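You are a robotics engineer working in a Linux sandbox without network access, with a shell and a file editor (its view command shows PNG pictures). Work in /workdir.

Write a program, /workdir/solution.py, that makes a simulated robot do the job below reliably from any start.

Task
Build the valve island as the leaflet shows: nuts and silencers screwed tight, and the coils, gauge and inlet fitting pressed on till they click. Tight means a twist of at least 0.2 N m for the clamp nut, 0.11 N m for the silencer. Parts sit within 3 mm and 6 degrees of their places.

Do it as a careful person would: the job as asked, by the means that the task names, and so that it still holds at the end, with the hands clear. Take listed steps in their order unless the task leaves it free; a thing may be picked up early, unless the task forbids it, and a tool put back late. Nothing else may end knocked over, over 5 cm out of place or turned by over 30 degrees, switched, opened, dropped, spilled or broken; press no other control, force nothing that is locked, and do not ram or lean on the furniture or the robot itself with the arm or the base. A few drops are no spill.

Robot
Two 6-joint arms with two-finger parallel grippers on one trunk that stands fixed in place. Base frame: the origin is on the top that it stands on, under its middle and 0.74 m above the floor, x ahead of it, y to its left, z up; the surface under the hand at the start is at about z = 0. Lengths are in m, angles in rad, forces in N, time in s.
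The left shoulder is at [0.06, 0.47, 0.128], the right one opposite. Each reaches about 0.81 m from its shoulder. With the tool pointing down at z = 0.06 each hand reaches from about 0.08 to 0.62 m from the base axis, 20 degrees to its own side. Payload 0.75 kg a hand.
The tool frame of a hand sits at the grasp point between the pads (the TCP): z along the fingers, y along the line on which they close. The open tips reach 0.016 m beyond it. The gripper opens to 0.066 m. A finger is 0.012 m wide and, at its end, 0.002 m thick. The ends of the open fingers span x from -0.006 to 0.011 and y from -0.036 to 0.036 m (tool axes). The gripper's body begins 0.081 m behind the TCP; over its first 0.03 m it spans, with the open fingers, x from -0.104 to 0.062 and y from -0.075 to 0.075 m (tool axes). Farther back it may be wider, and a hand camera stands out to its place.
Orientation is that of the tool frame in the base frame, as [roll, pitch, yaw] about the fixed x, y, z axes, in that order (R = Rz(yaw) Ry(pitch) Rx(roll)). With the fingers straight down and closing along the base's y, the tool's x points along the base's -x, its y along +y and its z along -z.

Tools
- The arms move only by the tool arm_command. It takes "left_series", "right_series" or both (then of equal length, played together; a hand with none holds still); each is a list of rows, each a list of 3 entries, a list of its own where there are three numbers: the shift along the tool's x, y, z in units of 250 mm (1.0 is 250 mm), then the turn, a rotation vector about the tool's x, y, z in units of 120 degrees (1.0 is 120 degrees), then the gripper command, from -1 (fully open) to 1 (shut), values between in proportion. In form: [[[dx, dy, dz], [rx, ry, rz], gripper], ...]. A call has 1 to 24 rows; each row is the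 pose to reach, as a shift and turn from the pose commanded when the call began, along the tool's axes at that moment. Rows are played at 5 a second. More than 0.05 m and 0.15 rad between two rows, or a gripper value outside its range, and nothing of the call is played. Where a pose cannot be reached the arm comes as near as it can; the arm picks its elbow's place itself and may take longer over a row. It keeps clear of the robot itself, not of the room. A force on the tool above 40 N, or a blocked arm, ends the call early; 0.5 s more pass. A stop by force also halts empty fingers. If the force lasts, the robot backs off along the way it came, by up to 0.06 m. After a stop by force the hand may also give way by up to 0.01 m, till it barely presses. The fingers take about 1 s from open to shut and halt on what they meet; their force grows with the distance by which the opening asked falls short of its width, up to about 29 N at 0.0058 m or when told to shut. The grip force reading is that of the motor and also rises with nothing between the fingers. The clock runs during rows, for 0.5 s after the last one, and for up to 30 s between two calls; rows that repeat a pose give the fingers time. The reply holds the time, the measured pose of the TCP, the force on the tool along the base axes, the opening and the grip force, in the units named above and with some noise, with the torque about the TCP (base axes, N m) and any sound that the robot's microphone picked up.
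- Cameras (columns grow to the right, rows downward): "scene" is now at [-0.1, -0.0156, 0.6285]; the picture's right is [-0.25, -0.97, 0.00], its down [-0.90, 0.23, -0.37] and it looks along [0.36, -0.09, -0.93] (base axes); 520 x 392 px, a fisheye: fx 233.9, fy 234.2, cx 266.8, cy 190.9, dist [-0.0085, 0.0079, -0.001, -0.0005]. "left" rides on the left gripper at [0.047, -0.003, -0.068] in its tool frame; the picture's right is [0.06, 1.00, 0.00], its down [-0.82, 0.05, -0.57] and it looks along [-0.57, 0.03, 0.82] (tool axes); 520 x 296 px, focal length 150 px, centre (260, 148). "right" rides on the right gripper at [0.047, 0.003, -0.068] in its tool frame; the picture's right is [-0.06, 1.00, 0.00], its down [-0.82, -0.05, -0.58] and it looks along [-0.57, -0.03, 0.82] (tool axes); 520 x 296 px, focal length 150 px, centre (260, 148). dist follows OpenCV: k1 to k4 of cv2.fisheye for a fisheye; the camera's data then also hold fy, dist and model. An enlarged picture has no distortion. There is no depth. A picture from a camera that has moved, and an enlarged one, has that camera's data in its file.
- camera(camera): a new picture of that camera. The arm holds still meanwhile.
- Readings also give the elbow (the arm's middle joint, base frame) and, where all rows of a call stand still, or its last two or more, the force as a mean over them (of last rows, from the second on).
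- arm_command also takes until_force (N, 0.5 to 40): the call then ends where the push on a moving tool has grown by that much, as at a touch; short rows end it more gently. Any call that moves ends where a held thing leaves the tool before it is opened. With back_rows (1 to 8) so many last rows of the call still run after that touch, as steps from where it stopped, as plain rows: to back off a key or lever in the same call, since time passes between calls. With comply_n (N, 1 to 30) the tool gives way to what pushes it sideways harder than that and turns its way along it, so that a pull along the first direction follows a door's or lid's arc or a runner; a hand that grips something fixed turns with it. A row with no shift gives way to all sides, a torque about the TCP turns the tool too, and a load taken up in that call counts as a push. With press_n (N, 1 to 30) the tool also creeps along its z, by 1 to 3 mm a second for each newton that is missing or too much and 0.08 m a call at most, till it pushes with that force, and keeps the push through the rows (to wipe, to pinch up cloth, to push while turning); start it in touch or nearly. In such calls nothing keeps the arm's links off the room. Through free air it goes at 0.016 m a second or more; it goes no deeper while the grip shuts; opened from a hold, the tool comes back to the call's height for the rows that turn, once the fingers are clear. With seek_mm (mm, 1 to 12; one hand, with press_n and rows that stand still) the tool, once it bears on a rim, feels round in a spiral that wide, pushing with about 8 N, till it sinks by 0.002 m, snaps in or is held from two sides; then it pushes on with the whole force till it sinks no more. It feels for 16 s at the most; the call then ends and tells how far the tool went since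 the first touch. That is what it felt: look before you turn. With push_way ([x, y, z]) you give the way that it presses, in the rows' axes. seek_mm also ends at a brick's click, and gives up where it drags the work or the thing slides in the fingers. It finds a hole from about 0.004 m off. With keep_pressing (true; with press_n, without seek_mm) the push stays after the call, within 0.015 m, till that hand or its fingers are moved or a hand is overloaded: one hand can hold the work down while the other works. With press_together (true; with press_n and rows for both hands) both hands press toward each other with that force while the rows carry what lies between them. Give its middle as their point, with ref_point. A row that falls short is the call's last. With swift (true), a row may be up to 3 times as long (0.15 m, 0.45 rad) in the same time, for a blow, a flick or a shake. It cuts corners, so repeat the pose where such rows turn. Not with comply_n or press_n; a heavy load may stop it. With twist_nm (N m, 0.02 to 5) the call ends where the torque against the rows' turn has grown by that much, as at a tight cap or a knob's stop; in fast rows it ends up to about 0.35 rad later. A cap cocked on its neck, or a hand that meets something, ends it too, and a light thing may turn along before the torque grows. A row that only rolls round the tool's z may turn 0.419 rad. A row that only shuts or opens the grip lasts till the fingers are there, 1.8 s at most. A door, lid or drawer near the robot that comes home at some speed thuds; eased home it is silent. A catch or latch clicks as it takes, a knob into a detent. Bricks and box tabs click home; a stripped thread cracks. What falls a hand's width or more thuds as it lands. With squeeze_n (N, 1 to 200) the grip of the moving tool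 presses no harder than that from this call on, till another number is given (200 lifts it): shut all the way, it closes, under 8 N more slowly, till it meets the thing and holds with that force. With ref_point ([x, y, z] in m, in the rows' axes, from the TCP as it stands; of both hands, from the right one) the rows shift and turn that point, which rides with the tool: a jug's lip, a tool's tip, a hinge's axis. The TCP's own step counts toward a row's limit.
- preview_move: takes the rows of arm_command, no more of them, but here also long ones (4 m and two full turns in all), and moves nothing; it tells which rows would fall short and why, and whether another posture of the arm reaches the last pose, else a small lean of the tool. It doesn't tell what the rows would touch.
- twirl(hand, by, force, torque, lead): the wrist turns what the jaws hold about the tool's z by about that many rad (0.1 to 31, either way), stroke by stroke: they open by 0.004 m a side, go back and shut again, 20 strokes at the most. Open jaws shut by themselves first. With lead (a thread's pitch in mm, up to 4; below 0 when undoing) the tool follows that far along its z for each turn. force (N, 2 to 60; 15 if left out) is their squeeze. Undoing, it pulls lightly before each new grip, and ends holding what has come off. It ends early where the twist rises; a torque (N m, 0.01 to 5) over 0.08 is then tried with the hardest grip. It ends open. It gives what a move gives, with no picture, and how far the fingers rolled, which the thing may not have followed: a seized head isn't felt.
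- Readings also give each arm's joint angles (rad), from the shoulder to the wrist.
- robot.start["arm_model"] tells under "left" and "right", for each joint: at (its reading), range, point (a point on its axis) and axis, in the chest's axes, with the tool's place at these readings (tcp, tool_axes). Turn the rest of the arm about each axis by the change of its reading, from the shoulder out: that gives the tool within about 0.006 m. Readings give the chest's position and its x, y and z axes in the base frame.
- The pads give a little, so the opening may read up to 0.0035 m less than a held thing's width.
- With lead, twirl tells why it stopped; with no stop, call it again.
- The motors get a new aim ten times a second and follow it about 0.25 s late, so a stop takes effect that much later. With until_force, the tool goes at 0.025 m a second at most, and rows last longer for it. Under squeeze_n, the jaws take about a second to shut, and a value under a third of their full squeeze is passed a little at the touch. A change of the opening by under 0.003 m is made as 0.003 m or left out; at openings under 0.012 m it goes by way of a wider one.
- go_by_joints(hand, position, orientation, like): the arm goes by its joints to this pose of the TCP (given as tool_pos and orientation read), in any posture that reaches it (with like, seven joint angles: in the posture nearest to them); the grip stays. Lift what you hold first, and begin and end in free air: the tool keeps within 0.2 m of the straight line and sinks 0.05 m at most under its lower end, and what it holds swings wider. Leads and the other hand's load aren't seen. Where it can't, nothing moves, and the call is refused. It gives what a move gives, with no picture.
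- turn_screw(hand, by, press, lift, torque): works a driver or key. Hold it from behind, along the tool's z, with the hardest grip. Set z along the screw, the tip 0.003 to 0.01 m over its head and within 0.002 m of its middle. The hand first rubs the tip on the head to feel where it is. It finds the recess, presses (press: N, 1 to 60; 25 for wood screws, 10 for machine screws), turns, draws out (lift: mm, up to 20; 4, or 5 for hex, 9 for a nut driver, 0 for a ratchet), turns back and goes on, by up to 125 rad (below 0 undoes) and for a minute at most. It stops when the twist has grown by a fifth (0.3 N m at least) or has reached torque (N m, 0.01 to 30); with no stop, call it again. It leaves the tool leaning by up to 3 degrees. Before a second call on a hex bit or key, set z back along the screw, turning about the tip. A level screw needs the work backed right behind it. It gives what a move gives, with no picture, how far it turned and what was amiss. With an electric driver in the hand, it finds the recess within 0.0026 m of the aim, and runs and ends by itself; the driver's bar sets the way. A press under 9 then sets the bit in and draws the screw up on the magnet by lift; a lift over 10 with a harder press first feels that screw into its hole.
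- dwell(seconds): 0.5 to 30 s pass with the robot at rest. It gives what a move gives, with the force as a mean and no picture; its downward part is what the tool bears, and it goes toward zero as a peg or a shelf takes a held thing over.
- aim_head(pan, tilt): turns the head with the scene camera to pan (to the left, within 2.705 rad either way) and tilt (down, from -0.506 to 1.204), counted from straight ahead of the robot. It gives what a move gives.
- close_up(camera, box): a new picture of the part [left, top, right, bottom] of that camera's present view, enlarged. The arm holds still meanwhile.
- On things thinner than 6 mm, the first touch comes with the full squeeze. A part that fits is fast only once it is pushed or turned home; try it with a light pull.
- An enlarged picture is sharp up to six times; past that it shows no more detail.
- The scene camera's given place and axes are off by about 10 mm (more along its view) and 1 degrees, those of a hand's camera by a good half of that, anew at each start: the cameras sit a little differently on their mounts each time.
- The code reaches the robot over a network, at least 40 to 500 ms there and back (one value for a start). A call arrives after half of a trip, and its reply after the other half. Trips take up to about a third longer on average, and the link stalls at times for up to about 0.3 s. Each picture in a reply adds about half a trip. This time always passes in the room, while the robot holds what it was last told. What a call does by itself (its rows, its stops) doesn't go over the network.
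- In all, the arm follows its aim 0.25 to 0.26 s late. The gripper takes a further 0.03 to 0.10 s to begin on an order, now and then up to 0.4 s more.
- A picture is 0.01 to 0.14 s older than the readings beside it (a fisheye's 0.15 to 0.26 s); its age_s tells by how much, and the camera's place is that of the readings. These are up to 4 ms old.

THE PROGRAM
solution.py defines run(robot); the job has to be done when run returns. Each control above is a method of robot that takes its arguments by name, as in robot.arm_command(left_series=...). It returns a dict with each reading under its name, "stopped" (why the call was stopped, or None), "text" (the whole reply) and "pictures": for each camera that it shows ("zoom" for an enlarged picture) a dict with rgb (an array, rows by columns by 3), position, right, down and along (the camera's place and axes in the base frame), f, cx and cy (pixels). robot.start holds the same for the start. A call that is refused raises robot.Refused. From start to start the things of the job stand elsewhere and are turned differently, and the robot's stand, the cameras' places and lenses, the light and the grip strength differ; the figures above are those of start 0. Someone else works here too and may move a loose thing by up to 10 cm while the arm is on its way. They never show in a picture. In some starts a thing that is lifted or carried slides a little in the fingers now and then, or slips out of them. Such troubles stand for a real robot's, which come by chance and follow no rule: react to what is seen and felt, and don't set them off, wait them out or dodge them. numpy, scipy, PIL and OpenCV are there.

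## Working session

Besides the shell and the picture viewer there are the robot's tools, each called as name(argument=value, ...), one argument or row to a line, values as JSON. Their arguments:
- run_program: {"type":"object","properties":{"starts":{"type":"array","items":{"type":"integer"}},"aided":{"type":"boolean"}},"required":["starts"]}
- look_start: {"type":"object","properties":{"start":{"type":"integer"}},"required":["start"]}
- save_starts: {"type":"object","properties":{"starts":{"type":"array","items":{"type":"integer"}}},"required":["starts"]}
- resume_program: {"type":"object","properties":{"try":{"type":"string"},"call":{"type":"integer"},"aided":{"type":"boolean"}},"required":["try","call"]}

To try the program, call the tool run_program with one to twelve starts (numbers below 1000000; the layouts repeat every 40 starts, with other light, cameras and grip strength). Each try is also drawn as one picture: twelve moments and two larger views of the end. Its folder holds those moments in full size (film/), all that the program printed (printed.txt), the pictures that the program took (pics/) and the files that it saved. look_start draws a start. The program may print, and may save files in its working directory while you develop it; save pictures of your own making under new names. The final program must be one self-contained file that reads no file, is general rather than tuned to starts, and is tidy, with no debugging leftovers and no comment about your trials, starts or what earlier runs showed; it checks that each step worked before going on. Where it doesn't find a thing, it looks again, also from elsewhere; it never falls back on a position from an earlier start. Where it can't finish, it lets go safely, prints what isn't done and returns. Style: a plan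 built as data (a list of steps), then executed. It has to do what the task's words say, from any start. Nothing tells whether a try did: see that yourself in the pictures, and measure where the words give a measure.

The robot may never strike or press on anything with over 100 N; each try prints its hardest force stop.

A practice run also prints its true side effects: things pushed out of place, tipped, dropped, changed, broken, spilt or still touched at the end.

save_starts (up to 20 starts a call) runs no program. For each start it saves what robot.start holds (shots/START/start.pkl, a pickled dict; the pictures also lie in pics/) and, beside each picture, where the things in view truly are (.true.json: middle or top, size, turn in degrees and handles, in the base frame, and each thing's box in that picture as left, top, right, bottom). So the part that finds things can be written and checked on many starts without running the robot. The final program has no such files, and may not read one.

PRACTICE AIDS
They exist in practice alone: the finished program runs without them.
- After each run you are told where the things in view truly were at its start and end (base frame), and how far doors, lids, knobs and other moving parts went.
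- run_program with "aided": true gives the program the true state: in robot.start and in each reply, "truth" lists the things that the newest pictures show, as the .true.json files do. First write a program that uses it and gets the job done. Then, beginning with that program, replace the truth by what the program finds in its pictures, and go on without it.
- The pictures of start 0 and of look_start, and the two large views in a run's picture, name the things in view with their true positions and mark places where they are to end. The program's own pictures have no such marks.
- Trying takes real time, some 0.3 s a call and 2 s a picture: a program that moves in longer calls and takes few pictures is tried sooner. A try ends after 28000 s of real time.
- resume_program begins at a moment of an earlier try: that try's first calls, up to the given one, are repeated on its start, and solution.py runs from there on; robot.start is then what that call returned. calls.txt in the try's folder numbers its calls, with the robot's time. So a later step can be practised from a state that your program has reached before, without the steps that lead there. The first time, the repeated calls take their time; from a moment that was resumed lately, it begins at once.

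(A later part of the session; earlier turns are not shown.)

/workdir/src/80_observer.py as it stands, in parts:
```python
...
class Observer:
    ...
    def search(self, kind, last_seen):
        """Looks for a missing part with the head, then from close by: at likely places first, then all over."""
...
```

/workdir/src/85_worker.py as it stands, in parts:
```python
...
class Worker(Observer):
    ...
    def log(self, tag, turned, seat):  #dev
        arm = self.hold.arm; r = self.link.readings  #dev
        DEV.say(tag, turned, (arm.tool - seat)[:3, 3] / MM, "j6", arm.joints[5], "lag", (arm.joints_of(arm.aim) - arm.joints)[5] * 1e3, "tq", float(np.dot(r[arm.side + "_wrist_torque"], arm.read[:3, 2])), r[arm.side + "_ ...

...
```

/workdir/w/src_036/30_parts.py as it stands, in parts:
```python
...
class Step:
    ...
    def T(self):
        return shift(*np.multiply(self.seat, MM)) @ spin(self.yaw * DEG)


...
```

run_program(
  starts=[92,93,94,95,96,97,98,99,100,101,102,103],
  aided=true,
)

```text
start 92: the program ran to its end; ended at 1997 s after 1421 calls; force stops 0; side effects: none; picture: runs/040_start92/film.png
truly, at the start (base frame, m): clamp bar middle [0.412, 0.032, 0.005], turned 70.0 degrees; seal plate middle [0.28, 0.337, 0.017], turned -90.0 degrees; blue valve middle [0.384, 0.462, 0.028], turned 72.0 degrees; seal plate middle [0.28, 0.289, 0.017], turned -90.0 degrees; red valve middle [0.459, 0.204, 0.028], turned -127.0 degrees; seal plate middle [0.28, 0.241, 0.017], turned -90.0 degrees; blue valve middle [0.377, 0.205, 0.028], turned -163.0 degrees; seal plate middle [0.28, 0.193, 0.017], turned -90.0 degrees; silver valve middle [0.208, -0.029, 0.028], turned -10.0 degrees; solenoid coil middle [0.368, -0.355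, 0.013], turned 162.0 degrees; solenoid coil middle [0.13, -0.115, 0.013], turned 54.0 degrees; solenoid coil middle [0.213, -0.384, 0.013], turned -77.0 degrees; solenoid coil middle [0.407, -0.25, 0.013], turned -176.0 degrees; clamp nut middle [0.506, 0.088, 0.008], turned -95.0 degrees; clamp nut middle [0.468, -0.173, 0.008], turned 96.0 degrees; silencer middle [0.344, -0.242, 0.009], turned -78.0 degrees
truly, at the end (base frame, m): clamp bar middle [0.287, -0.051, 0.075], turned 90.0 degrees; seal plate middle [0.3, 0.01, 0.035], turned -91.0 degrees; blue valve middle [0.3, 0.011, 0.065], turned -90.0 degrees; red valve middle [0.3, -0.029, 0.065], turned -90.0 degrees; blue valve middle [0.3, -0.07, 0.065], turned -91.0 degrees; seal plate middle [0.3, -0.11, 0.035], turned 90.0 degrees; silver valve middle [0.3, -0.11, 0.065], turned -90.0 degrees; solenoid coil middle [0.315, -0.07, 0.083], turned -90.0 degrees; solenoid coil middle [0.315, 0.01, 0.083], turned 1.0 degrees; solenoid coil middle [0.315, -0.11, 0.083], turned 0.0 degrees; solenoid coil middle [0.315, -0.03, 0.083], turned -90.0 degrees; clamp nut middle [0.286, 0.042, 0.088], turned 71.0 degrees; clamp nut middle [0.286, -0.142, 0.087], turned 77.0 degrees; silencer middle [0.318, -0.188, 0.048], turned 142.0 degrees; silencer middle [0.318, 0.088, 0.048], turned 34.0 degrees; inlet fitting middle [0.281, -0.188, 0.037], turned 91.0 degrees
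clamp nut: the thread of the clamp nut has not caught
coil: the coil is not where it was

start 93: the program ran to its end; ended at 1942 s after 1760 calls; force stops 0; side effects: none; picture: runs/040_start93/film.png
truly, at the start (base frame, m): clamp bar middle [0.415, -0.022, 0.005], turned -94.0 degrees; seal plate middle [0.281, 0.337, 0.017], turned -89.0 degrees; blue valve middle [0.217, -0.078, 0.028], turned 159.0 degrees; seal plate middle [0.28, 0.289, 0.017], turned -90.0 degrees; red valve middle [0.484, -0.116, 0.028], turned -59.0 degrees; seal plate middle [0.28, 0.241, 0.017], turned -90.0 degrees; blue valve middle [0.32, 0.403, 0.028], turned -30.0 degrees; seal plate middle [0.28, 0.193, 0.017], turned -90.0 degrees; silver valve middle [0.471, 0.33, 0.028], turned 50.0 degrees; solenoid coil middle [0.562, -0.422, 0.013], turned 87.0 degrees; solenoid coil middle [0.467, -0.19, 0.013], turned 164.0 degrees; solenoid coil middle [0.143, -0.068, 0.013], turned -59.0 degrees; solenoid coil middle [0.528, -0.279, 0.013], turned 36.0 degrees; clamp nut middle [0.348, 0.187, 0.008], turned 115.0 degrees; clamp nut middle [0.389, 0.29, 0.008], turned -159.0 degrees; silencer middle [0.367, -0.068, 0.009], turned -122.0 degrees
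truly, at the end (base frame, m): clamp bar middle [0.286, -0.051, 0.075], turned -90.0 degrees; seal plate middle [0.3, 0.01, 0.035], turned -91.0 degrees; blue valve middle [0.3, -0.07, 0.065], turned -90.0 degrees; red valve middle [0.3, -0.03, 0.065], turned -91.0 degrees; blue valve middle [0.3, 0.01, 0.065], turned -90.0 degrees; seal plate middle [0.3, -0.11, 0.035], turned 91.0 degrees; silver valve middle [0.3, -0.11, 0.065], turned -90.0 degrees; solenoid coil middle [0.315, -0.11, 0.083], turned 180.0 degrees; solenoid coil middle [0.315, -0.03, 0.083], turned 178.0 degrees; solenoid coil middle [0.315, 0.01, 0.083], turned -91.0 degrees; solenoid coil middle [0.315, -0.07, 0.083], turned -90.0 degrees; clamp nut middle [0.286, -0.142, 0.087], turned 47.0 degrees; clamp nut middle [0.286, 0.042, 0.088], turned -37.0 degrees; silencer middle [0.318, 0.088, 0.048], turned -55.0 degrees; silencer middle [0.318, -0.188, 0.048], turned -158.0 degrees; inlet fitting middle [0.281, -0.188, 0.037], turned 28.0 degrees
inlet fitting: the inlet fitting is not where it was
inlet fitting: the inlet fitting does not sit at its place

start 94: the program ran to its end; ended at 1998 s after 1204 calls; force stops 0; side effects: none; picture: runs/040_start94/film.png
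truly, at the start (base frame, m): clamp bar middle [0.426, -0.092, 0.005], turned -91.0 degrees; seal plate middle [0.28, 0.337, 0.017], turned -90.0 degrees; blue valve middle [0.497, -0.038, 0.028], turned 122.0 degrees; seal plate middle [0.28, 0.289, 0.017], turned -90.0 degrees; red valve middle [0.386, 0.388, 0.028], turned 165.0 degrees; seal plate middle [0.28, 0.241, 0.017], turned -90.0 degrees; blue valve middle [0.435, 0.217, 0.028], turned 53.0 degrees; seal plate middle [0.28, 0.193, 0.017], turned -90.0 degrees; silver valve middle [0.081, 0.261, 0.028], turned -157.0 degrees; solenoid coil middle [0.355, -0.199, 0.013], turned -63.0 degrees; solenoid coil middle [0.35, -0.062, 0.013], turned 174.0 degrees; solenoid coil middle [0.214, -0.03, 0.013], turned 18.0 degrees; solenoid coil middle [0.512, -0.197, 0.013], turned 145.0 degrees; clamp nut middle [0.25, 0.076, 0.008], turned 173.0 degrees; clamp nut middle [0.217, -0.275, 0.008], turned 107.0 degrees; silencer middle [0.498, -0.245, 0.009], turned -105.0 degrees
truly, at the end (base frame, m): clamp bar middle [0.286, -0.051, 0.075], turned -90.0 degrees; seal plate middle [0.3, 0.01, 0.035], turned -90.0 degrees; blue valve middle [0.3, -0.07, 0.065], turned -91.0 degrees; red valve middle [0.3, -0.03, 0.065], turned -90.0 degrees; blue valve middle [0.3, 0.01, 0.065], turned -90.0 degrees; seal plate middle [0.3, -0.11, 0.035], turned 90.0 degrees; silver valve middle [0.3, -0.11, 0.065], turned -90.0 degrees; solenoid coil middle [0.315, -0.111, 0.083], turned 0.0 degrees; solenoid coil middle [0.315, -0.03, 0.083], turned -180.0 degrees; solenoid coil middle [0.315, 0.01, 0.083], turned 91.0 degrees; solenoid coil middle [0.315, -0.07, 0.083], turned 180.0 degrees; clamp nut middle [0.286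, 0.042, 0.087], turned 36.0 degrees; clamp nut middle [0.286, -0.142, 0.087], turned 58.0 degrees; silencer middle [0.318, 0.088, 0.048], turned 69.0 degrees; silencer middle [0.318, -0.188, 0.048], turned -155.0 degrees; inlet fitting middle [0.281, -0.188, 0.037], turned 89.0 degrees
silencer: the fingers did not close on the silencer
silencer: the silencer is not where it was

start 95: the program ran to its end; ended at 1887 s after 1618 calls; force stops 0; side effects: none; picture: runs/040_start95/film.png
truly, at the start (base frame, m): clamp bar middle [0.257, 0.112, 0.005], turned -92.0 degrees; seal plate middle [0.221, -0.437, 0.017], turned 92.0 degrees; blue valve middle [0.363, -0.131, 0.028], turned 32.0 degrees; seal plate middle [0.22, -0.389, 0.017], turned 90.0 degrees; red valve middle [0.311, -0.438, 0.028], turned 107.0 degrees; seal plate middle [0.22, -0.341, 0.017], turned 90.0 degrees; blue valve middle [0.261, -0.152, 0.028], turned 176.0 degrees; seal plate middle [0.22, -0.293, 0.017], turned 90.0 degrees; silver valve middle [0.328, -0.276, 0.028], turned 81.0 degrees; solenoid coil middle [0.055, 0.084, 0.013], turned 79.0 degrees; solenoid coil middle [0.343, -0.027, 0.013], turned 24.0 degrees; solenoid coil middle [0.361, 0.102, 0.013], turned 148.0 degrees; solenoid coil middle [0.251, 0.401, 0.013], turned -100.0 degrees; clamp nut middle [0.06, -0.102, 0.008], turned 102.0 degrees; clamp nut middle [0.031, -0.176, 0.008], turned -132.0 degrees; silencer middle [0.143, 0.09, 0.009], turned 39.0 degrees
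truly, at the end (base frame, m): clamp bar middle [0.214, -0.049, 0.075], turned -90.0 degrees; seal plate middle [0.2, -0.11, 0.035], turned -90.0 degrees; blue valve middle [0.2, -0.03, 0.065], turned 90.0 degrees; red valve middle [0.2, -0.07, 0.065], turned 90.0 degrees; blue valve middle [0.2, -0.11, 0.065], turned 90.0 degrees; seal plate middle [0.2, 0.01, 0.035], turned -90.0 degrees; silver valve middle [0.2, 0.01, 0.065], turned 90.0 degrees; solenoid coil middle [0.185, -0.07, 0.083], turned 88.0 degrees; solenoid coil middle [0.185, -0.11, 0.083], turned 89.0 degrees; solenoid coil middle [0.185, -0.03, 0.083], turned 90.0 degrees; solenoid coil middle [0.185, 0.01, 0.083], turned -180.0 degrees; clamp nut middle [0.214, 0.042, 0.087], turned -49.0 degrees; clamp nut middle [0.214, -0.142, 0.087], turned -34.0 degrees; silencer middle [0.182, 0.088, 0.048], turned -50.0 degrees; silencer middle [0.182, -0.188, 0.048], turned 139.0 degrees; inlet fitting middle [0.219, 0.088, 0.037], turned 91.0 degrees
blue valve: the right arm was stopped: stopped in row 7 (right hand): the held thing left the tool; the commanded pose is now the measured one
the blue valve is not where it was
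clamp bar: the left arm was stopped: stopped in row 5 (left hand): the held thing left the tool; the commanded pose is now the measured one
the clamp bar is not where it was

start 96: the program ran to its end; ended at 1970 s after 2152 calls; force stops 0; side effects: none; picture: runs/040_start96/film.png
truly, at the start (base frame, m): clamp bar middle [0.386, -0.01, 0.005], turned 33.0 degrees; seal plate middle [0.23, 0.337, 0.017], turned -90.0 degrees; blue valve middle [0.331, 0.145, 0.028], turned 154.0 degrees; seal plate middle [0.23, 0.289, 0.017], turned -90.0 degrees; red valve middle [0.155, 0.339, 0.028], turned 91.0 degrees; seal plate middle [0.23, 0.241, 0.017], turned -90.0 degrees; blue valve middle [0.152, 0.017, 0.028], turned 7.0 degrees; seal plate middle [0.23, 0.193, 0.017], turned -90.0 degrees; silver valve middle [0.409, 0.139, 0.028], turned 32.0 degrees; solenoid coil middle [0.423, -0.133, 0.013], turned 54.0 degrees; solenoid coil middle [0.381, -0.183, 0.013], turned 130.0 degrees; solenoid coil middle [0.135, -0.18, 0.013], turned 69.0 degrees; solenoid coil middle [0.275, -0.501, 0.013], turned 160.0 degrees; clamp nut middle [0.202, -0.089, 0.008], turned -75.0 degrees; clamp nut middle [0.441, -0.189, 0.008], turned 60.0 degrees; silencer middle [0.329, -0.005, 0.009], turned 134.0 degrees
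truly, at the end (base frame, m): clamp bar middle [0.236, -0.051, 0.075], turned 90.0 degrees; seal plate middle [0.25, 0.01, 0.035], turned -90.0 degrees; blue valve middle [0.25, 0.01, 0.065], turned -91.0 degrees; red valve middle [0.25, -0.03, 0.065], turned -90.0 degrees; blue valve middle [0.25, -0.07, 0.065], turned -90.0 degrees; seal plate middle [0.25, -0.11, 0.035], turned -90.0 degrees; silver valve middle [0.25, -0.11, 0.065], turned -90.0 degrees; solenoid coil middle [0.265, 0.01, 0.083], turned 90.0 degrees; solenoid coil middle [0.265, -0.07, 0.083], turned 180.0 degrees; solenoid coil middle [0.265, -0.03, 0.083], turned 89.0 degrees; solenoid coil middle [0.265, -0.11, 0.083], turned -91.0 degrees; clamp nut middle [0.236, 0.042, 0.087], turned 135.0 degrees; clamp nut middle [0.236, -0.142, 0.087], turned 32.0 degrees; silencer middle [0.268, 0.088, 0.048], turned -101.0 degrees; silencer middle [0.268, -0.188, 0.048], turned -99.0 degrees; inlet fitting middle [0.231, -0.188, 0.037], turned 33.0 degrees
silencer: the silencer is not where it was

start 97: the program ran to its end; ended at 2006 s after 1120 calls; force stops 0; side effects: none; picture: runs/040_start97/film.png
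truly, at the start (base frame, m): clamp bar middle [0.168, -0.049, 0.005], turned -76.0 degrees; seal plate middle [0.28, 0.337, 0.017], turned -90.0 degrees; blue valve middle [0.449, 0.215, 0.028], turned 5.0 degrees; seal plate middle [0.28, 0.289, 0.017], turned -90.0 degrees; red valve middle [0.483, 0.034, 0.028], turned -88.0 degrees; seal plate middle [0.28, 0.241, 0.017], turned -90.0 degrees; blue valve middle [0.448, 0.121, 0.028], turned -100.0 degrees; seal plate middle [0.28, 0.193, 0.017], turned -90.0 degrees; silver valve middle [0.521, 0.276, 0.028], turned 45.0 degrees; solenoid coil middle [0.404, 0.066, 0.013], turned -164.0 degrees; solenoid coil middle [0.068, -0.107, 0.013], turned 105.0 degrees; solenoid coil middle [0.376, -0.212, 0.013], turned 31.0 degrees; solenoid coil middle [0.47, -0.049, 0.013], turned -9.0 degrees; clamp nut middle [0.442, -0.285, 0.008], turned 6.0 degrees; clamp nut middle [0.519, 0.168, 0.008], turned 31.0 degrees; silencer middle [0.409, -0.024, 0.009], turned -109.0 degrees
truly, at the end (base frame, m): clamp bar middle [0.286, -0.05, 0.075], turned -90.0 degrees; seal plate middle [0.3, 0.01, 0.035], turned -91.0 degrees; blue valve middle [0.3, 0.01, 0.065], turned -91.0 degrees; red valve middle [0.3, -0.03, 0.065], turned -91.0 degrees; blue valve middle [0.3, -0.07, 0.065], turned -90.0 degrees; seal plate middle [0.301, -0.109, 0.035], turned 90.0 degrees; silver valve middle [0.3, -0.11, 0.065], turned -90.0 degrees; solenoid coil middle [0.315, 0.01, 0.083], turned -90.0 degrees; solenoid coil middle [0.315, -0.07, 0.083], turned -180.0 degrees; solenoid coil middle [0.315, -0.11, 0.083], turned 90.0 degrees; solenoid coil middle [0.315, -0.03, 0.083], turned 0.0 degrees; clamp nut middle [0.286, -0.142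, 0.087], turned -44.0 degrees; clamp nut middle [0.286, 0.042, 0.087], turned -96.0 degrees; silencer middle [0.318, 0.088, 0.048], turned -71.0 degrees; silencer middle [0.318, -0.188, 0.048], turned 15.0 degrees; inlet fitting middle [0.281, -0.188, 0.037], turned -30.0 degrees
clamp nut: the thread of the clamp nut has not caught

start 98: the program ran to its end; ended at 1955 s after 1270 calls; force stops 0; side effects: none; picture: runs/040_start98/film.png
truly, at the start (base frame, m): clamp bar middle [0.162, 0.163, 0.005], turned -127.0 degrees; seal plate middle [0.28, 0.437, 0.017], turned -90.0 degrees; blue valve middle [0.178, 0.377, 0.028], turned 142.0 degrees; seal plate middle [0.28, 0.389, 0.017], turned -90.0 degrees; red valve middle [0.388, 0.044, 0.028], turned -127.0 degrees; seal plate middle [0.28, 0.341, 0.017], turned -90.0 degrees; blue valve middle [0.197, -0.007, 0.028], turned -11.0 degrees; seal plate middle [0.28, 0.293, 0.017], turned -90.0 degrees; silver valve middle [0.407, 0.247, 0.028], turned -135.0 degrees; solenoid coil middle [0.37, -0.034, 0.013], turned 100.0 degrees; solenoid coil middle [0.401, -0.08, 0.013], turned 72.0 degrees; solenoid coil middle [0.45, 0.075, 0.013], turned 168.0 degrees; solenoid coil middle [0.363, -0.126, 0.013], turned -6.0 degrees; clamp nut middle [0.373, 0.363, 0.008], turned 35.0 degrees; clamp nut middle [0.442, 0.126, 0.008], turned 88.0 degrees; silencer middle [0.352, -0.417, 0.009], turned -171.0 degrees
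truly, at the end (base frame, m): clamp bar middle [0.287, 0.049, 0.075], turned -90.0 degrees; seal plate middle [0.3, 0.11, 0.035], turned -91.0 degrees; blue valve middle [0.3, 0.11, 0.065], turned -90.0 degrees; red valve middle [0.3, 0.07, 0.065], turned -90.0 degrees; blue valve middle [0.3, 0.03, 0.065], turned -90.0 degrees; seal plate middle [0.3, -0.009, 0.035], turned -90.0 degrees; silver valve middle [0.3, -0.009, 0.065], turned -90.0 degrees; solenoid coil middle [0.315, 0.07, 0.083], turned 0.0 degrees; solenoid coil middle [0.315, 0.03, 0.083], turned 90.0 degrees; solenoid coil middle [0.315, 0.11, 0.083], turned 90.0 degrees; solenoid coil middle [0.315, -0.009, 0.083], turned 90.0 degrees; clamp nut middle [0.286, 0.142, 0.087], turned 98.0 degrees; clamp nut middle [0.286, -0.042, 0.087], turned -17.0 degrees; silencer middle [0.318, -0.088, 0.048], turned -154.0 degrees; silencer middle [0.318, 0.188, 0.048], turned -70.0 degrees; inlet fitting middle [0.281, -0.088, 0.037], turned 88.0 degrees
inlet fitting: no hand could take the inlet fitting where it lay

start 99: the program ran to its end; ended at 1747 s after 1409 calls; force stops 0; side effects: none; picture: runs/040_start99/film.png
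truly, at the start (base frame, m): clamp bar middle [0.414, -0.083, 0.005], turned 73.0 degrees; seal plate middle [0.23, 0.437, 0.017], turned -90.0 degrees; blue valve middle [0.413, 0.255, 0.028], turned 146.0 degrees; seal plate middle [0.23, 0.389, 0.017], turned -90.0 degrees; red valve middle [0.318, 0.432, 0.028], turned -78.0 degrees; seal plate middle [0.23, 0.341, 0.017], turned -90.0 degrees; blue valve middle [0.163, 0.177, 0.028], turned 58.0 degrees; seal plate middle [0.23, 0.293, 0.017], turned -90.0 degrees; silver valve middle [0.406, 0.343, 0.028], turned -94.0 degrees; solenoid coil middle [0.077, -0.126, 0.013], turned -143.0 degrees; solenoid coil middle [0.14, 0.043, 0.013], turned -12.0 degrees; solenoid coil middle [0.308, -0.342, 0.013], turned -29.0 degrees; solenoid coil middle [0.236, -0.449, 0.013], turned -92.0 degrees; clamp nut middle [0.201, -0.061, 0.008], turned 6.0 degrees; clamp nut middle [0.399, 0.135, 0.008], turned 160.0 degrees; silencer middle [0.315, 0.112, 0.009], turned 31.0 degrees
truly, at the end (base frame, m): clamp bar middle [0.237, 0.05, 0.075], turned 90.0 degrees; seal plate middle [0.25, 0.11, 0.035], turned -90.0 degrees; blue valve middle [0.25, 0.11, 0.065], turned -90.0 degrees; red valve middle [0.25, 0.07, 0.065], turned -90.0 degrees; blue valve middle [0.25, 0.03, 0.065], turned -90.0 degrees; seal plate middle [0.25, -0.01, 0.035], turned -90.0 degrees; silver valve middle [0.25, -0.01, 0.065], turned -90.0 degrees; solenoid coil middle [0.265, 0.07, 0.083], turned -90.0 degrees; solenoid coil middle [0.265, 0.11, 0.083], turned 1.0 degrees; solenoid coil middle [0.265, 0.03, 0.083], turned -1.0 degrees; solenoid coil middle [0.265, -0.01, 0.083], turned 0.0 degrees; clamp nut middle [0.236, -0.042,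 0.087], turned -97.0 degrees; clamp nut middle [0.236, 0.142, 0.087], turned -94.0 degrees; silencer middle [0.268, 0.188, 0.048], turned 64.0 degrees; silencer middle [0.268, -0.088, 0.048], turned -175.0 degrees; inlet fitting middle [0.231, -0.088, 0.037], turned 30.0 degrees

start 100: the program ran to its end; ended at 2146 s after 1219 calls; force stops 0; side effects: none; picture: runs/040_start100/film.png
truly, at the start (base frame, m): clamp bar middle [0.131, 0.039, 0.005], turned -116.0 degrees; seal plate middle [0.28, 0.287, 0.017], turned -90.0 degrees; blue valve middle [0.174, 0.244, 0.028], turned -42.0 degrees; seal plate middle [0.28, 0.239, 0.017], turned -90.0 degrees; red valve middle [0.358, -0.302, 0.028], turned -71.0 degrees; seal plate middle [0.28, 0.191, 0.017], turned -90.0 degrees; blue valve middle [0.235, 0.43, 0.028], turned -1.0 degrees; seal plate middle [0.28, 0.143, 0.017], turned -90.0 degrees; silver valve middle [0.432, 0.248, 0.028], turned 109.0 degrees; solenoid coil middle [0.156, -0.315, 0.013], turned 48.0 degrees; solenoid coil middle [0.325, -0.549, 0.013], turned -161.0 degrees; solenoid coil middle [0.457, -0.507, 0.013], turned 73.0 degrees; solenoid coil middle [0.548, -0.281, 0.013], turned -102.0 degrees; clamp nut middle [0.38, 0.015, 0.008], turned -69.0 degrees; clamp nut middle [0.468, 0.006, 0.008], turned 86.0 degrees; silencer middle [0.425, -0.364, 0.009], turned -179.0 degrees
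truly, at the end (base frame, m): clamp bar middle [0.286, -0.1, 0.075], turned -90.0 degrees; blue valve middle [0.3, -0.12, 0.065], turned -90.0 degrees; seal plate middle [0.3, -0.079, 0.035], turned 90.0 degrees; red valve middle [0.3, -0.08, 0.065], turned -90.0 degrees; seal plate middle [0.3, -0.12, 0.035], turned 90.0 degrees; blue valve middle [0.3, -0.04, 0.065], turned -90.0 degrees; seal plate middle [0.3, -0.159, 0.035], turned 90.0 degrees; silver valve middle [0.3, -0.16, 0.065], turned -90.0 degrees; solenoid coil middle [0.315, -0.08, 0.083], turned 90.0 degrees; solenoid coil middle [0.315, -0.16, 0.083], turned -91.0 degrees; solenoid coil middle [0.315, -0.12, 0.083], turned 179.0 degrees; solenoid coil middle [0.315, -0.04, 0.083], turned -1.0 degrees; clamp nut middle [0.286, -0.008, 0.087], turned 67.0 degrees; clamp nut middle [0.286, -0.192, 0.087], turned -3.0 degrees; silencer middle [0.318, -0.238, 0.048], turned -159.0 degrees; silencer middle [0.318, 0.038, 0.048], turned -65.0 degrees
inlet fitting: the inlet fitting does not sit at its place

start 101: the program ran to its end; ended at 1909 s after 1168 calls; force stops 0; side effects: none; picture: runs/040_start101/film.png
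truly, at the start (base frame, m): clamp bar middle [0.5, 0.199, 0.005], turned 95.0 degrees; seal plate middle [0.28, 0.337, 0.017], turned -90.0 degrees; blue valve middle [0.464, -0.068, 0.028], turned 91.0 degrees; seal plate middle [0.28, 0.289, 0.017], turned -90.0 degrees; red valve middle [0.325, 0.42, 0.028], turned -83.0 degrees; seal plate middle [0.28, 0.241, 0.017], turned -90.0 degrees; blue valve middle [0.134, 0.248, 0.028], turned 130.0 degrees; seal plate middle [0.28, 0.193, 0.017], turned -90.0 degrees; silver valve middle [0.429, 0.085, 0.028], turned -137.0 degrees; solenoid coil middle [0.361, -0.06, 0.013], turned -102.0 degrees; solenoid coil middle [0.419, -0.241, 0.013], turned -60.0 degrees; solenoid coil middle [0.44, -0.169, 0.013], turned 102.0 degrees; solenoid coil middle [0.43, -0.506, 0.013], turned -142.0 degrees; clamp nut middle [0.494, 0.025, 0.008], turned -55.0 degrees; clamp nut middle [0.38, 0.015, 0.008], turned -162.0 degrees; silencer middle [0.515, -0.247, 0.009], turned 0.0 degrees
truly, at the end (base frame, m): clamp bar middle [0.287, -0.05, 0.075], turned 90.0 degrees; seal plate middle [0.3, 0.01, 0.035], turned -90.0 degrees; blue valve middle [0.3, -0.07, 0.065], turned -90.0 degrees; red valve middle [0.3, -0.03, 0.065], turned -90.0 degrees; blue valve middle [0.3, 0.01, 0.065], turned -90.0 degrees; seal plate middle [0.3, -0.11, 0.035], turned 90.0 degrees; silver valve middle [0.3, -0.11, 0.065], turned -90.0 degrees; solenoid coil middle [0.315, 0.01, 0.083], turned -179.0 degrees; solenoid coil middle [0.315, -0.07, 0.083], turned -1.0 degrees; solenoid coil middle [0.315, -0.03, 0.083], turned -180.0 degrees; solenoid coil middle [0.315, -0.111, 0.083], turned -90.0 degrees; clamp nut middle [0.286, 0.042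, 0.087], turned 32.0 degrees; clamp nut middle [0.286, -0.142, 0.087], turned -128.0 degrees; silencer middle [0.318, 0.088, 0.048], turned 62.0 degrees; silencer middle [0.318, -0.188, 0.048], turned -118.0 degrees; inlet fitting middle [0.281, -0.188, 0.037], turned -30.0 degrees

start 102: the program ran to its end; ended at 2023 s after 1284 calls; force stops 0; side effects: none; picture: runs/040_start102/film.png
truly, at the start (base frame, m): clamp bar middle [0.421, -0.042, 0.005], turned -94.0 degrees; seal plate middle [0.28, 0.387, 0.017], turned -90.0 degrees; blue valve middle [0.487, 0.357, 0.028], turned 87.0 degrees; seal plate middle [0.28, 0.339, 0.017], turned -90.0 degrees; red valve middle [0.528, 0.437, 0.028], turned 26.0 degrees; seal plate middle [0.28, 0.291, 0.017], turned -90.0 degrees; blue valve middle [0.165, -0.034, 0.028], turned 71.0 degrees; seal plate middle [0.28, 0.243, 0.017], turned -90.0 degrees; silver valve middle [0.392, 0.276, 0.028], turned -62.0 degrees; solenoid coil middle [0.246, -0.086, 0.013], turned 32.0 degrees; solenoid coil middle [0.171, -0.195, 0.013], turned 152.0 degrees; solenoid coil middle [0.392, -0.181, 0.013], turned -157.0 degrees; solenoid coil middle [0.164, -0.137, 0.013], turned 177.0 degrees; clamp nut middle [0.494, 0.245, 0.008], turned -169.0 degrees; clamp nut middle [0.413, 0.204, 0.008], turned -14.0 degrees; silencer middle [0.443, -0.031, 0.016], turned 79.0 degrees
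truly, at the end (base frame, m): clamp bar middle [0.286, 0.0, 0.075], turned -90.0 degrees; seal plate middle [0.3, 0.06, 0.035], turned -90.0 degrees; blue valve middle [0.3, 0.06, 0.065], turned -90.0 degrees; red valve middle [0.3, 0.02, 0.065], turned -90.0 degrees; blue valve middle [0.3, -0.02, 0.065], turned -90.0 degrees; seal plate middle [0.3, -0.06, 0.035], turned -90.0 degrees; silver valve middle [0.3, -0.06, 0.065], turned -90.0 degrees; solenoid coil middle [0.315, 0.06, 0.083], turned -89.0 degrees; solenoid coil middle [0.315, -0.06, 0.083], turned 180.0 degrees; solenoid coil middle [0.315, -0.02, 0.083], turned -91.0 degrees; solenoid coil middle [0.315, 0.02, 0.083], turned 90.0 degrees; clamp nut middle [0.286, 0.092, 0.087], turned 21.0 degrees; clamp nut middle [0.286, -0.092, 0.087], turned -126.0 degrees; silencer middle [0.318, 0.138, 0.048], turned 50.0 degrees; silencer middle [0.318, -0.138, 0.048], turned 49.0 degrees; inlet fitting middle [0.281, -0.138, 0.037], turned -30.0 degrees
silencer: the right arm was stopped: stopped in row 7 (right hand): the held thing left the tool; the commanded pose is now the measured one
the silencer is not where it was

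start 103: the program ran to its end; ended at 2051 s after 1493 calls; force stops 0; side effects: none; picture: runs/040_start103/film.png
truly, at the start (base frame, m): clamp bar middle [0.352, -0.011, 0.005], turned 94.0 degrees; seal plate middle [0.28, 0.437, 0.017], turned -90.0 degrees; blue valve middle [0.253, 0.492, 0.028], turned -102.0 degrees; seal plate middle [0.28, 0.389, 0.017], turned -90.0 degrees; red valve middle [0.388, 0.376, 0.028], turned -175.0 degrees; seal plate middle [0.28, 0.341, 0.017], turned -90.0 degrees; blue valve middle [0.201, 0.086, 0.028], turned 106.0 degrees; seal plate middle [0.28, 0.293, 0.017], turned -90.0 degrees; silver valve middle [0.507, 0.482, 0.028], turned 69.0 degrees; solenoid coil middle [0.486, 0.001, 0.013], turned -166.0 degrees; solenoid coil middle [0.407, -0.174, 0.013], turned -77.0 degrees; solenoid coil middle [0.166, -0.089, 0.013], turned -52.0 degrees; solenoid coil middle [0.375, -0.266, 0.013], turned -14.0 degrees; clamp nut middle [0.498, 0.213, 0.008], turned -129.0 degrees; clamp nut middle [0.541, -0.021, 0.008], turned -176.0 degrees; silencer middle [0.354, -0.326, 0.009], turned -4.0 degrees
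truly, at the end (base frame, m): clamp bar middle [0.286, 0.05, 0.075], turned 90.0 degrees; seal plate middle [0.3, 0.11, 0.035], turned -90.0 degrees; blue valve middle [0.3, 0.11, 0.065], turned -90.0 degrees; red valve middle [0.3, 0.07, 0.065], turned -90.0 degrees; blue valve middle [0.3, 0.03, 0.065], turned -90.0 degrees; seal plate middle [0.3, -0.01, 0.035], turned -90.0 degrees; silver valve middle [0.3, -0.01, 0.065], turned -90.0 degrees; solenoid coil middle [0.315, 0.11, 0.083], turned 1.0 degrees; solenoid coil middle [0.315, 0.03, 0.083], turned -88.0 degrees; solenoid coil middle [0.315, 0.07, 0.083], turned -89.0 degrees; solenoid coil middle [0.315, -0.01, 0.083], turned 0.0 degrees; clamp nut middle [0.286, 0.142, 0.087], turned -21.0 degrees; clamp nut middle [0.286, -0.042, 0.087], turned -59.0 degrees; silencer middle [0.318, -0.088, 0.048], turned 161.0 degrees; silencer middle [0.318, 0.188, 0.048], turned -115.0 degrees; inlet fitting middle [0.281, -0.088, 0.037], turned 90.0 degrees
clamp bar: no hand could take the clamp bar where it lay
gauge: the gauge does not go in
inlet fitting: the inlet fitting does not sit at its place
```

```bash
cd /workdir; cp -r src w/src_040; grep -h VERDICT runs/040*/log.txt | cut -c1-200; cat > w/nut.py <<'E'
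import glob,re,sys,numpy as np
for run in sys.argv[1:]:
  for d in sorted(glob.glob(f'/workdir/runs/{run}*')):
    out=[];step=None;T=[];turned=0
    for l in list(open(d+'/log.txt'))+['STEP 99 ']:
        m=re.search(r'STEP (\d+) ',l)
        if m:
            if step in (0,1,12,13): out.append(f"{step}: {turned:4.1f}+{len(T):2d} {np.mean(T[-3:]) if T else 0:.2f}/{np.mean(T[-7:-4]) if len(T)>4 else 0:.2f}")
            step=int(m[1]);T=[]
        m=re.search(r'turned ([\d.]+)',l)
        if m: turned=float(m[1]); T=[]
        m=re.search(r'tighten .* tq (-?[\d.]+)',l)
        if m: T.append(-float(m[1]))
    print(d[-8:],' | '.join(out))
E
python3 w/nut.py 040 037; awk '/STEP 11 /{f=1} /STEP 14 /{f=0} f' runs/040_start92/log.txt | grep "STEP\|turned\|tighten\|SETB\|RESULT\|pulled" | sed 's/  */ /g' | cut -c1-150
```

```text
[1219 2143s] VERDICT gauge:?; inlet fitting:?
[1168 1907s] VERDICT gauge:[0 0 0] y134 t0; inlet fitting:[ 0  0 -1] y-30 t0
[1284 2021s] VERDICT gauge:?; inlet fitting:[ 0  0 -1] y-30 t0
[1493 2051s] VERDICT gauge:?; inlet fitting:[ 0  0 -1] y-30 t0
[1421 1995s] VERDICT gauge:[0 0 0] y134 t0; inlet fitting:[ 0  0 -1] y-29 t0
[1760 1942s] VERDICT gauge:?; inlet fitting:[ 0  0 -1] y28 t0
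[1204 1996s] VERDICT gauge:[0 0 0] y134 t0; inlet fitting:[ 0  0 -1] y29 t0
[1618 1886s] VERDICT gauge:?; inlet fitting:[ 0  0 -1] y-29 t0
[2152 1969s] VERDICT gauge:?; inlet fitting:[ 0  0 -1] y-27 t0
[1120 2003s] VERDICT gauge:[0 0 0] y135 t0; inlet fitting:[ 0  0 -1] y-30 t0
[1270 1953s] VERDICT gauge:[0 0 0] y134 t0; inlet fitting:[ 0  0 -1] y28 t0
[1409 1746s] VERDICT gauge:?; inlet fitting:[ 0  0 -1] y-30 t0
start100 0: 32.3+ 9 0.24/0.17 | 1: 32.0+ 8 0.24/0.19 | 12: 39.2+11 0.33/0.26 | 13:  3.1+24 0.34/0.32
start101 0: 31.6+ 9 0.24/0.18 | 1: 31.8+ 5 0.25/0.03 | 12: 39.2+ 6 0.34/0.16 | 13:  3.5+21 0.33/0.29
start102 0: 31.9+ 9 0.25/0.22 | 1: 31.9+ 6 0.25/0.12 | 12: 39.9+ 7 0.34/0.21 | 13:  3.6+16 0.33/0.27
start103 0: 32.0+ 8 0.24/0.18 | 1: 32.9+ 4 0.25/0.00 | 12: 39.5+ 9 0.35/0.26 | 13:  4.2+ 4 0.37/0.00
_start92 0: 32.2+18 0.24/0.14 | 1: 32.1+14 0.24/0.22 | 12: 39.8+ 6 0.37/0.17 | 13:  7.6+10 0.33/0.24
_start93 0: 31.9+12 0.25/0.19 | 1: 32.1+ 4 0.25/0.00 | 12: 39.3+ 7 0.34/0.15 | 13:  3.4+ 4 0.34/0.00
_start94 0: 32.2+10 0.24/0.17 | 1: 31.9+ 8 0.24/0.19 | 12: 39.7+10 0.35/0.28 | 13:  3.5+14 0.33/0.31
_start95 0: 31.9+ 7 0.26/0.13 | 1: 32.5+10 0.24/0.18 | 12: 43.2+ 6 0.34/0.20 | 13:  4.0+ 4 0.47/0.00
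_start96 0: 31.8+14 0.24/0.19 | 1: 31.9+ 5 0.26/0.03 | 12: 39.9+18 0.33/0.30 | 13:  3.4+13 0.34/0.29
_start97 0: 31.8+14 0.27/0.20 | 1: 31.9+ 7 0.26/0.19 | 12: 44.2+11 0.35/0.32 | 13:  3.6+14 0.33/0.30
_start98 0: 31.9+11 0.26/0.22 | 1: 31.8+ 9 0.24/0.18 | 12: 40.0+18 0.35/0.29 | 13:  3.9+25 0.34/0.31
_start99 0: 32.9+25 0.25/0.14 | 1: 31.9+ 8 0.25/0.19 | 12: 39.9+ 6 0.33/0.14 | 13:  3.7+ 7 0.34/0.17
_start80 0: 31.7+16 0.25/0.23 | 1: 32.1+12 0.26/0.23 | 12: 39.4+15 0.34/0.28 | 13:  3.4+19 0.33/0.30
_start81 0: 31.9+ 5 0.25/0.04 | 1: 32.0+23 0.27/0.17 | 12: 40.1+12 0.33/0.28 | 13:  3.6+12 0.33/0.30
_start82 0: 31.7+15 0.25/0.23 | 1: 32.0+14 0.24/0.20 | 12: 39.9+16 0.35/0.31 | 13:  3.8+21 0.34/0.29
_start83 0: 31.9+16 0.24/0.23 | 1: 32.3+11 0.24/0.23 | 12: 39.6+16 0.36/0.33 | 13:  3.2+18 0.35/0.31
_start84 0: 32.0+ 5 0.26/0.00 | 1: 32.3+13 0.26/0.19 | 12: 39.4+ 9 0.33/0.29 | 13:  3.6+14 0.34/0.31
_start85 0: 31.7+ 9 0.25/0.22 | 1: 31.8+13 0.24/0.22 | 12: 39.4+10 0.34/0.26 | 13:  4.4+ 4 0.33/0.00
_start86 0: 31.9+14 0.24/0.24 | 1: 31.9+12 0.25/0.17 | 12: 39.6+ 7 0.34/0.26 | 13:  3.8+ 3 0.40/0.00
_start87 0: 32.0+ 5 0.26/-0.04 | 1: 32.1+ 5 0.26/0.08 | 12: 39.8+13 0.35/0.30 | 13:  3.3+ 8 0.35/0.33
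_start88 0: 31.8+ 6 0.24/0.14 | 1: 32.1+14 0.26/0.19 | 12: 39.2+11 0.34/0.29 | 13:  3.3+ 4 0.32/0.00
_start89 0: 32.0+ 7 0.26/0.15 | 1: 31.8+ 5 0.25/0.02 | 12: 39.2+ 7 0.34/0.22 | 13:  4.5+22 0.33/0.31
_start90 0: 31.9+ 8 0.24/0.19 | 1: 31.9+26 0.24/0.15 | 12: 39.4+ 7 0.36/0.15 | 13:  3.3+ 4 0.32/0.00
_start91 0: 32.3+ 5 0.23/0.04 | 1: 31.7+11 0.23/0.17 | 12: 50.1+12 0.35/0.29 | 13:  3.8+19 0.34/0.32
[607 991s] STEP 11 clamp nut
[644 1059s] turned 4.53 [ 3.15 -1.38 33.48] j6 2.7 lag 6.62 tq -0.01 [0.3, -1.6, -0.5] 24.4
[645 1061s] pulled 4.41 [-0.3 -0.2 -4.5]
[646 1062s] SETBACK the thread of the clamp nut has not caught
[663 1095s] turned 9.57 [ 3.65 -3.06 26.77] j6 2.69 lag 8.42 tq -0.05 [1.7, -2.9, 0.5] 23.8
[664 1097s] pulled -0.11 [ 1.9 -2.5 -21.9]
[670 1108s] turned 14.95 [ 2.25 -1.95 23.57] j6 2.69 lag 5.35 tq -0.05 [2.7, -6.2, 2.4] 23.1
[675 1119s] turned 20.35 [ 2.68 -1.86 30.71] j6 2.7 lag 3.07 tq -0.02 [3.0, -4.0, -0.5] 23.1
[680 1129s] turned 25.73 [ 2.47 -1.57 28.65] j6 2.68 lag 9.57 tq -0.06 [1.7, -2.1, -0.1] 23.1
[685 1138s] turned 31.11 [ 1.99 -1.27 25.88] j6 2.69 lag 9.94 tq -0.05 [1.4, -3.3, 0.5] 23.1
[690 1147s] turned 33.29 [ 0.17 -0.37 24.23] j6 -0.53 lag 8.01 tq -0.03 [-1.2, 4.1, -0.1] 23.1
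[694 1152s] RESULT clamp nut [ 0.36 -0.04 1.77 -0.03 -0.11 -4.09] TRUE [286 42 89] y175 t0
[694 1152s] STEP 12 clamp nut
[725 1210s] turned 4.77 [-0.48 -0.04 25.27] j6 2.69 lag 6.23 tq -0.04 [1.0, -1.0, 12.3] 23.1
[726 1212s] pulled 0.69 [ 1. 4. -19.2]
[732 1224s] turned 10.15 [-0.41 1.07 26.68] j6 2.68 lag 10.62 tq -0.0 [1.5, 2.5, 0.3] 23.1
[737 1234s] turned 15.52 [-0.58 0.9 26.14] j6 2.68 lag 9.95 tq -0.01 [2.3, 3.5, -1.4] 23.1
[742 1244s] turned 20.91 [-0.61 0.71 25.64] j6 2.69 lag 8.51 tq -0.01 [-1.3, -1.1, -0.6] 23.1
[747 1254s] turned 26.3 [-0.44 0.62 24.64] j6 2.69 lag 12.4 tq -0.05 [2.1, 2.7, -0.4] 23.1
[752 1264s] turned 31.69 [-0.5 -0.09 22.64] j6 2.69 lag 9.45 tq 0.01 [1.8, 3.1, -0.6] 23.1
[757 1274s] turned 37.08 [-0.62 0.02 22.43] j6 2.69 lag 12.19 tq -0.01 [-0.5, -0.1, 0.2] 23.1
[762 1283s] turned 39.75 [-1.37 -1.53 22.16] j6 -0.03 lag 0.0 tq 0.2 [0.1, -0.3, -0.2] 23.1
[763 1284s] tighten 0 [-1.35 -1.52 22.19] j6 -0.04 lag 38.22 tq -0.11 [-1.4, -1.6, 0.2] 23.1
[764 1285s] tighten 0 [-1.43 -1.49 22.12] j6 -0.01 lag 44.97 tq -0.22 [-1.0, -1.9, -0.3] 23.1
[765 1286s] tighten 0 [-1.32 -1.47 22.15] j6 0.02 lag 52.25 tq -0.22 [0.4, 0.5, 4.7] 23.1
[766 1287s] tighten 0 [-1.35 -1.5 22.1 ] j6 0.04 lag 65.21 tq -0.32 [-1.4, -2.5, -0.2] 23.1
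[767 1288s] tighten 0 [-1.53 -1.7 22.12] j6 0.08 lag 60.8 tq -0.38 [-1.2, -2.5, -2.3] 23.1
[768 1289s] tighten 0 [-1.5 -1.69 22.25] j6 0.1 lag 73.15 tq -0.4 [-0.2, -0.1, 1.4] 23.1
[772 1294s] RESULT clamp nut [ 0.04 -0.54 0.04 0.61 0.17 -14.96] TRUE [ 286 -142 87] y76 t0
[772 1294s] STEP 13 clamp nut
[782 1316s] turned 2.84 [ 1.4 -1.48 19.78] j6 2.69 lag 13.63 tq -0.09 [2.4, -4.6, 0.2] 24.8
[787 1328s] turned 7.48 [-1.76 -1.56 19.46] j6 1.95 lag 0.0 tq 0.17 [-1.0, 0.1, 0.1] 23.1
[788 1330s] tighten 0 [-1.77 -1.66 19.45] j6 1.94 lag 38.2 tq -0.13 [0.5, -0.3, 0.9] 23.1
[789 1330s] tighten 0 [-1.76 -1.56 19.36] j6 1.97 lag 48.49 tq -0.18 [-0.7, 2.1, -1.1] 23.1
[790 1332s] tighten 0 [-1.76 -1.46 19.36] j6 1.99 lag 56.27 tq -0.23 [0.1, 0.3, 2.1] 23.1
[791 1333s] tighten 0 [-1.76 -1.46 19.35] j6 2.03 lag 55.65 tq -0.25 [-1.0, -0.1, 0.9] 23.1
[792 1334s] tighten 0 [-1.76 -1.36 19.35] j6 2.07 lag 55.54 tq -0.23 [-0.6, -0.1, 0.1] 23.1
[793 1335s] tighten 0 [-1.76 -1.26 19.43] j6 2.1 lag 55.73 tq -0.24 [-3.5, 4.4, -0.1] 23.1
[794 1336s] tighten 0 [-1.76 -1.16 19.43] j6 2.14 lag 55.7 tq -0.25 [-2.9, 5.1, -0.8] 23.1
[795 1337s] tighten 0 [-1.76 -1.06 19.32] j6 2.17 lag 55.7 tq -0.26 [-0.4, -1.9, 2.2] 23.1
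[796 1338s] tighten 0 [-1.75 -1.06 19.32] j6 2.2 lag 55.95 tq -0.26 [0.7, 0.3, 1.1] 23.1
[797 1339s] tighten 0 [-1.54 -0.96 19.52] j6 2.24 lag 51.43 tq -0.22 [-0.6, 0.8, 3.3] 23.1
[798 1340s] tighten 0 [-1.55 -0.86 19.51] j6 2.28 lag 51.52 tq -0.27 [-0.3, 1.0, 0.9] 23.1
[799 1341s] tighten 0 [-1.44 -0.76 19.53] j6 2.32 lag 50.22 tq -0.23 [-0.4, 1.5, 0.9] 23.1
[800 1342s] tighten 0 [-1.44 -0.66 19.52] j6 2.35 lag 48.42 tq -0.25 [1.3, -2.6, 3.8] 23.1
[801 1343s] tighten 0 [-1.43 -0.66 19.53] j6 2.38 lag 52.71 tq -0.25 [-0.7, 0.0, 2.4] 23.1
[802 1344s] tighten 0 [-1.44 -0.56 19.5 ] j6 2.42 lag 53.33 tq -0.25 [-1.2, 0.3, 2.1] 23.1
[803 1345s] tighten 0 [-1.33 -0.46 19.52] j6 2.45 lag 56.83 tq -0.29 [-1.6, 2.7, 2.0] 23.1
[804 1346s] tighten 0 [-1.34 -0.56 19.3 ] j6 2.48 lag 59.23 tq -0.31 [-2.1, 2.6, 2.1] 23.1
[805 1347s] tighten 0 [-1.34 -0.46 19.31] j6 2.52 lag 56.12 tq -0.28 [-1.6, 2.5, 2.2] 23.1
[806 1348s] tighten 0 [-1.23 -0.46 19.32] j6 2.55 lag 57.38 tq -0.3 [-1.5, 1.7, 2.7] 23.1
[807 1349s] tighten 0 [-1.22 -0.36 19.32] j6 2.59 lag 57.77 tq -0.29 [-2.5, 2.6, 1.1] 23.1
[808 1350s] tighten 0 [-1.22 -0.26 19.31] j6 2.63 lag 54.8 tq -0.29 [-0.7, 1.6, 4.6] 23.1
[809 1351s] tighten 0 [-1.13 -0.26 19.3 ] j6 2.66 lag 59.04 tq -0.33 [-1.7, 2.9, 2.3] 23.1
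[810 1352s] tighten 0 [-1.12 -0.16 19.2 ] j6 2.7 lag 54.99 tq -0.34 [-2.0, 2.2, 1.7] 23.1
[811 1353s] tighten 0 [-1.01 -0.06 19.21] j6 2.73 lag 59.44 tq -0.31 [-2.0, 2.1, 2.5] 23.1
[812 1354s] tighten 0 [-1.01 -0.06 19.21] j6 2.76 lag 57.39 tq -0.31 [-1.8, 1.4, 1.1] 23.1
[813 1355s] tighten 0 [-1.11 0.24 19.3 ] j6 2.8 lag 58.44 tq -0.31 [-1.7, 1.4, 2.1] 23.1
[814 1356s] tighten 0 [-1.1 0.34 19.3 ] j6 2.83 lag 57.52 tq -0.32 [-0.8, -0.2, 2.8] 23.1
[815 1358s] tighten 0 [-1. 0.34 19.31] j6 2.86 lag 60.89 tq -0.3 [0.1, -0.8, 2.7] 23.1
[816 1359s] tighten 0 [-1. 0.44 19.31] j6 2.9 lag 60.73 tq -0.34 [-3.3, 4.4, 0.0] 23.1
[817 1360s] tighten 0 [-0.9 0.44 19.31] j6 2.93 lag 62.14 tq -0.32 [-2.4, 4.5, -0.6] 23.1
[824 1370s] turned 7.62 [ 3.96 -0.18 21.95] j6 -1.36 lag 0.0 tq 0.21 [-1.3, 1.5, 0.1] 23.8
[825 1371s] tighten 0 [ 3.96 -0.18 21.95] j6 -1.36 lag 33.02 tq -0.01 [1.1, 2.1, 0.1] 23.8
[826 1372s] tighten 0 [ 3.97 -0.28 21.97] j6 -1.33 lag 33.66 tq 0.05 [0.0, -0.7, -1.0] 23.4
[827 1373s] tighten 0 [ 4.08 -0.28 21.97] j6 -1.3 lag 44.92 tq -0.03 [0.1, -0.2, 0.1] 23.4
[828 1374s] tighten 0 [ 4.28 -0.38 21.97] j6 -1.28 lag 55.72 tq -0.19 [-1.5, 0.4, 0.8] 23.1
[829 1376s] tighten 0 [ 4.47 -0.38 21.97] j6 -1.25 lag 64.09 tq -0.25 [0.6, -1.3, 1.3] 23.1
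[830 1377s] tighten 0 [ 4.47 -0.48 21.97] j6 -1.22 lag 69.8 tq -0.29 [-1.8, 2.3, 0.4] 23.1
[831 1378s] tighten 0 [ 4.38 -0.48 22.29] j6 -1.19 lag 69.35 tq -0.29 [0.0, -1.8, 0.9] 23.1
[832 1379s] tighten 0 [ 4.37 -0.68 22.29] j6 -1.16 lag 71.26 tq -0.33 [-2.1, 3.1, -0.1] 23.1
[833 1380s] tighten 0 [ 4.37 -0.78 22.19] j6 -1.12 lag 71.7 tq -0.32 [0.1, -1.4, 0.6] 23.1
[834 1381s] tighten 0 [ 4.37 -0.88 22.21] j6 -1.09 lag 73.02 tq -0.35 [-0.2, -1.8, 0.3] 23.1
[838 1385s] RESULT clamp nut [ 0.03 -0.73 0.31 0.9 0.15 11.08] TRUE [286 42 88] y71 t0
```

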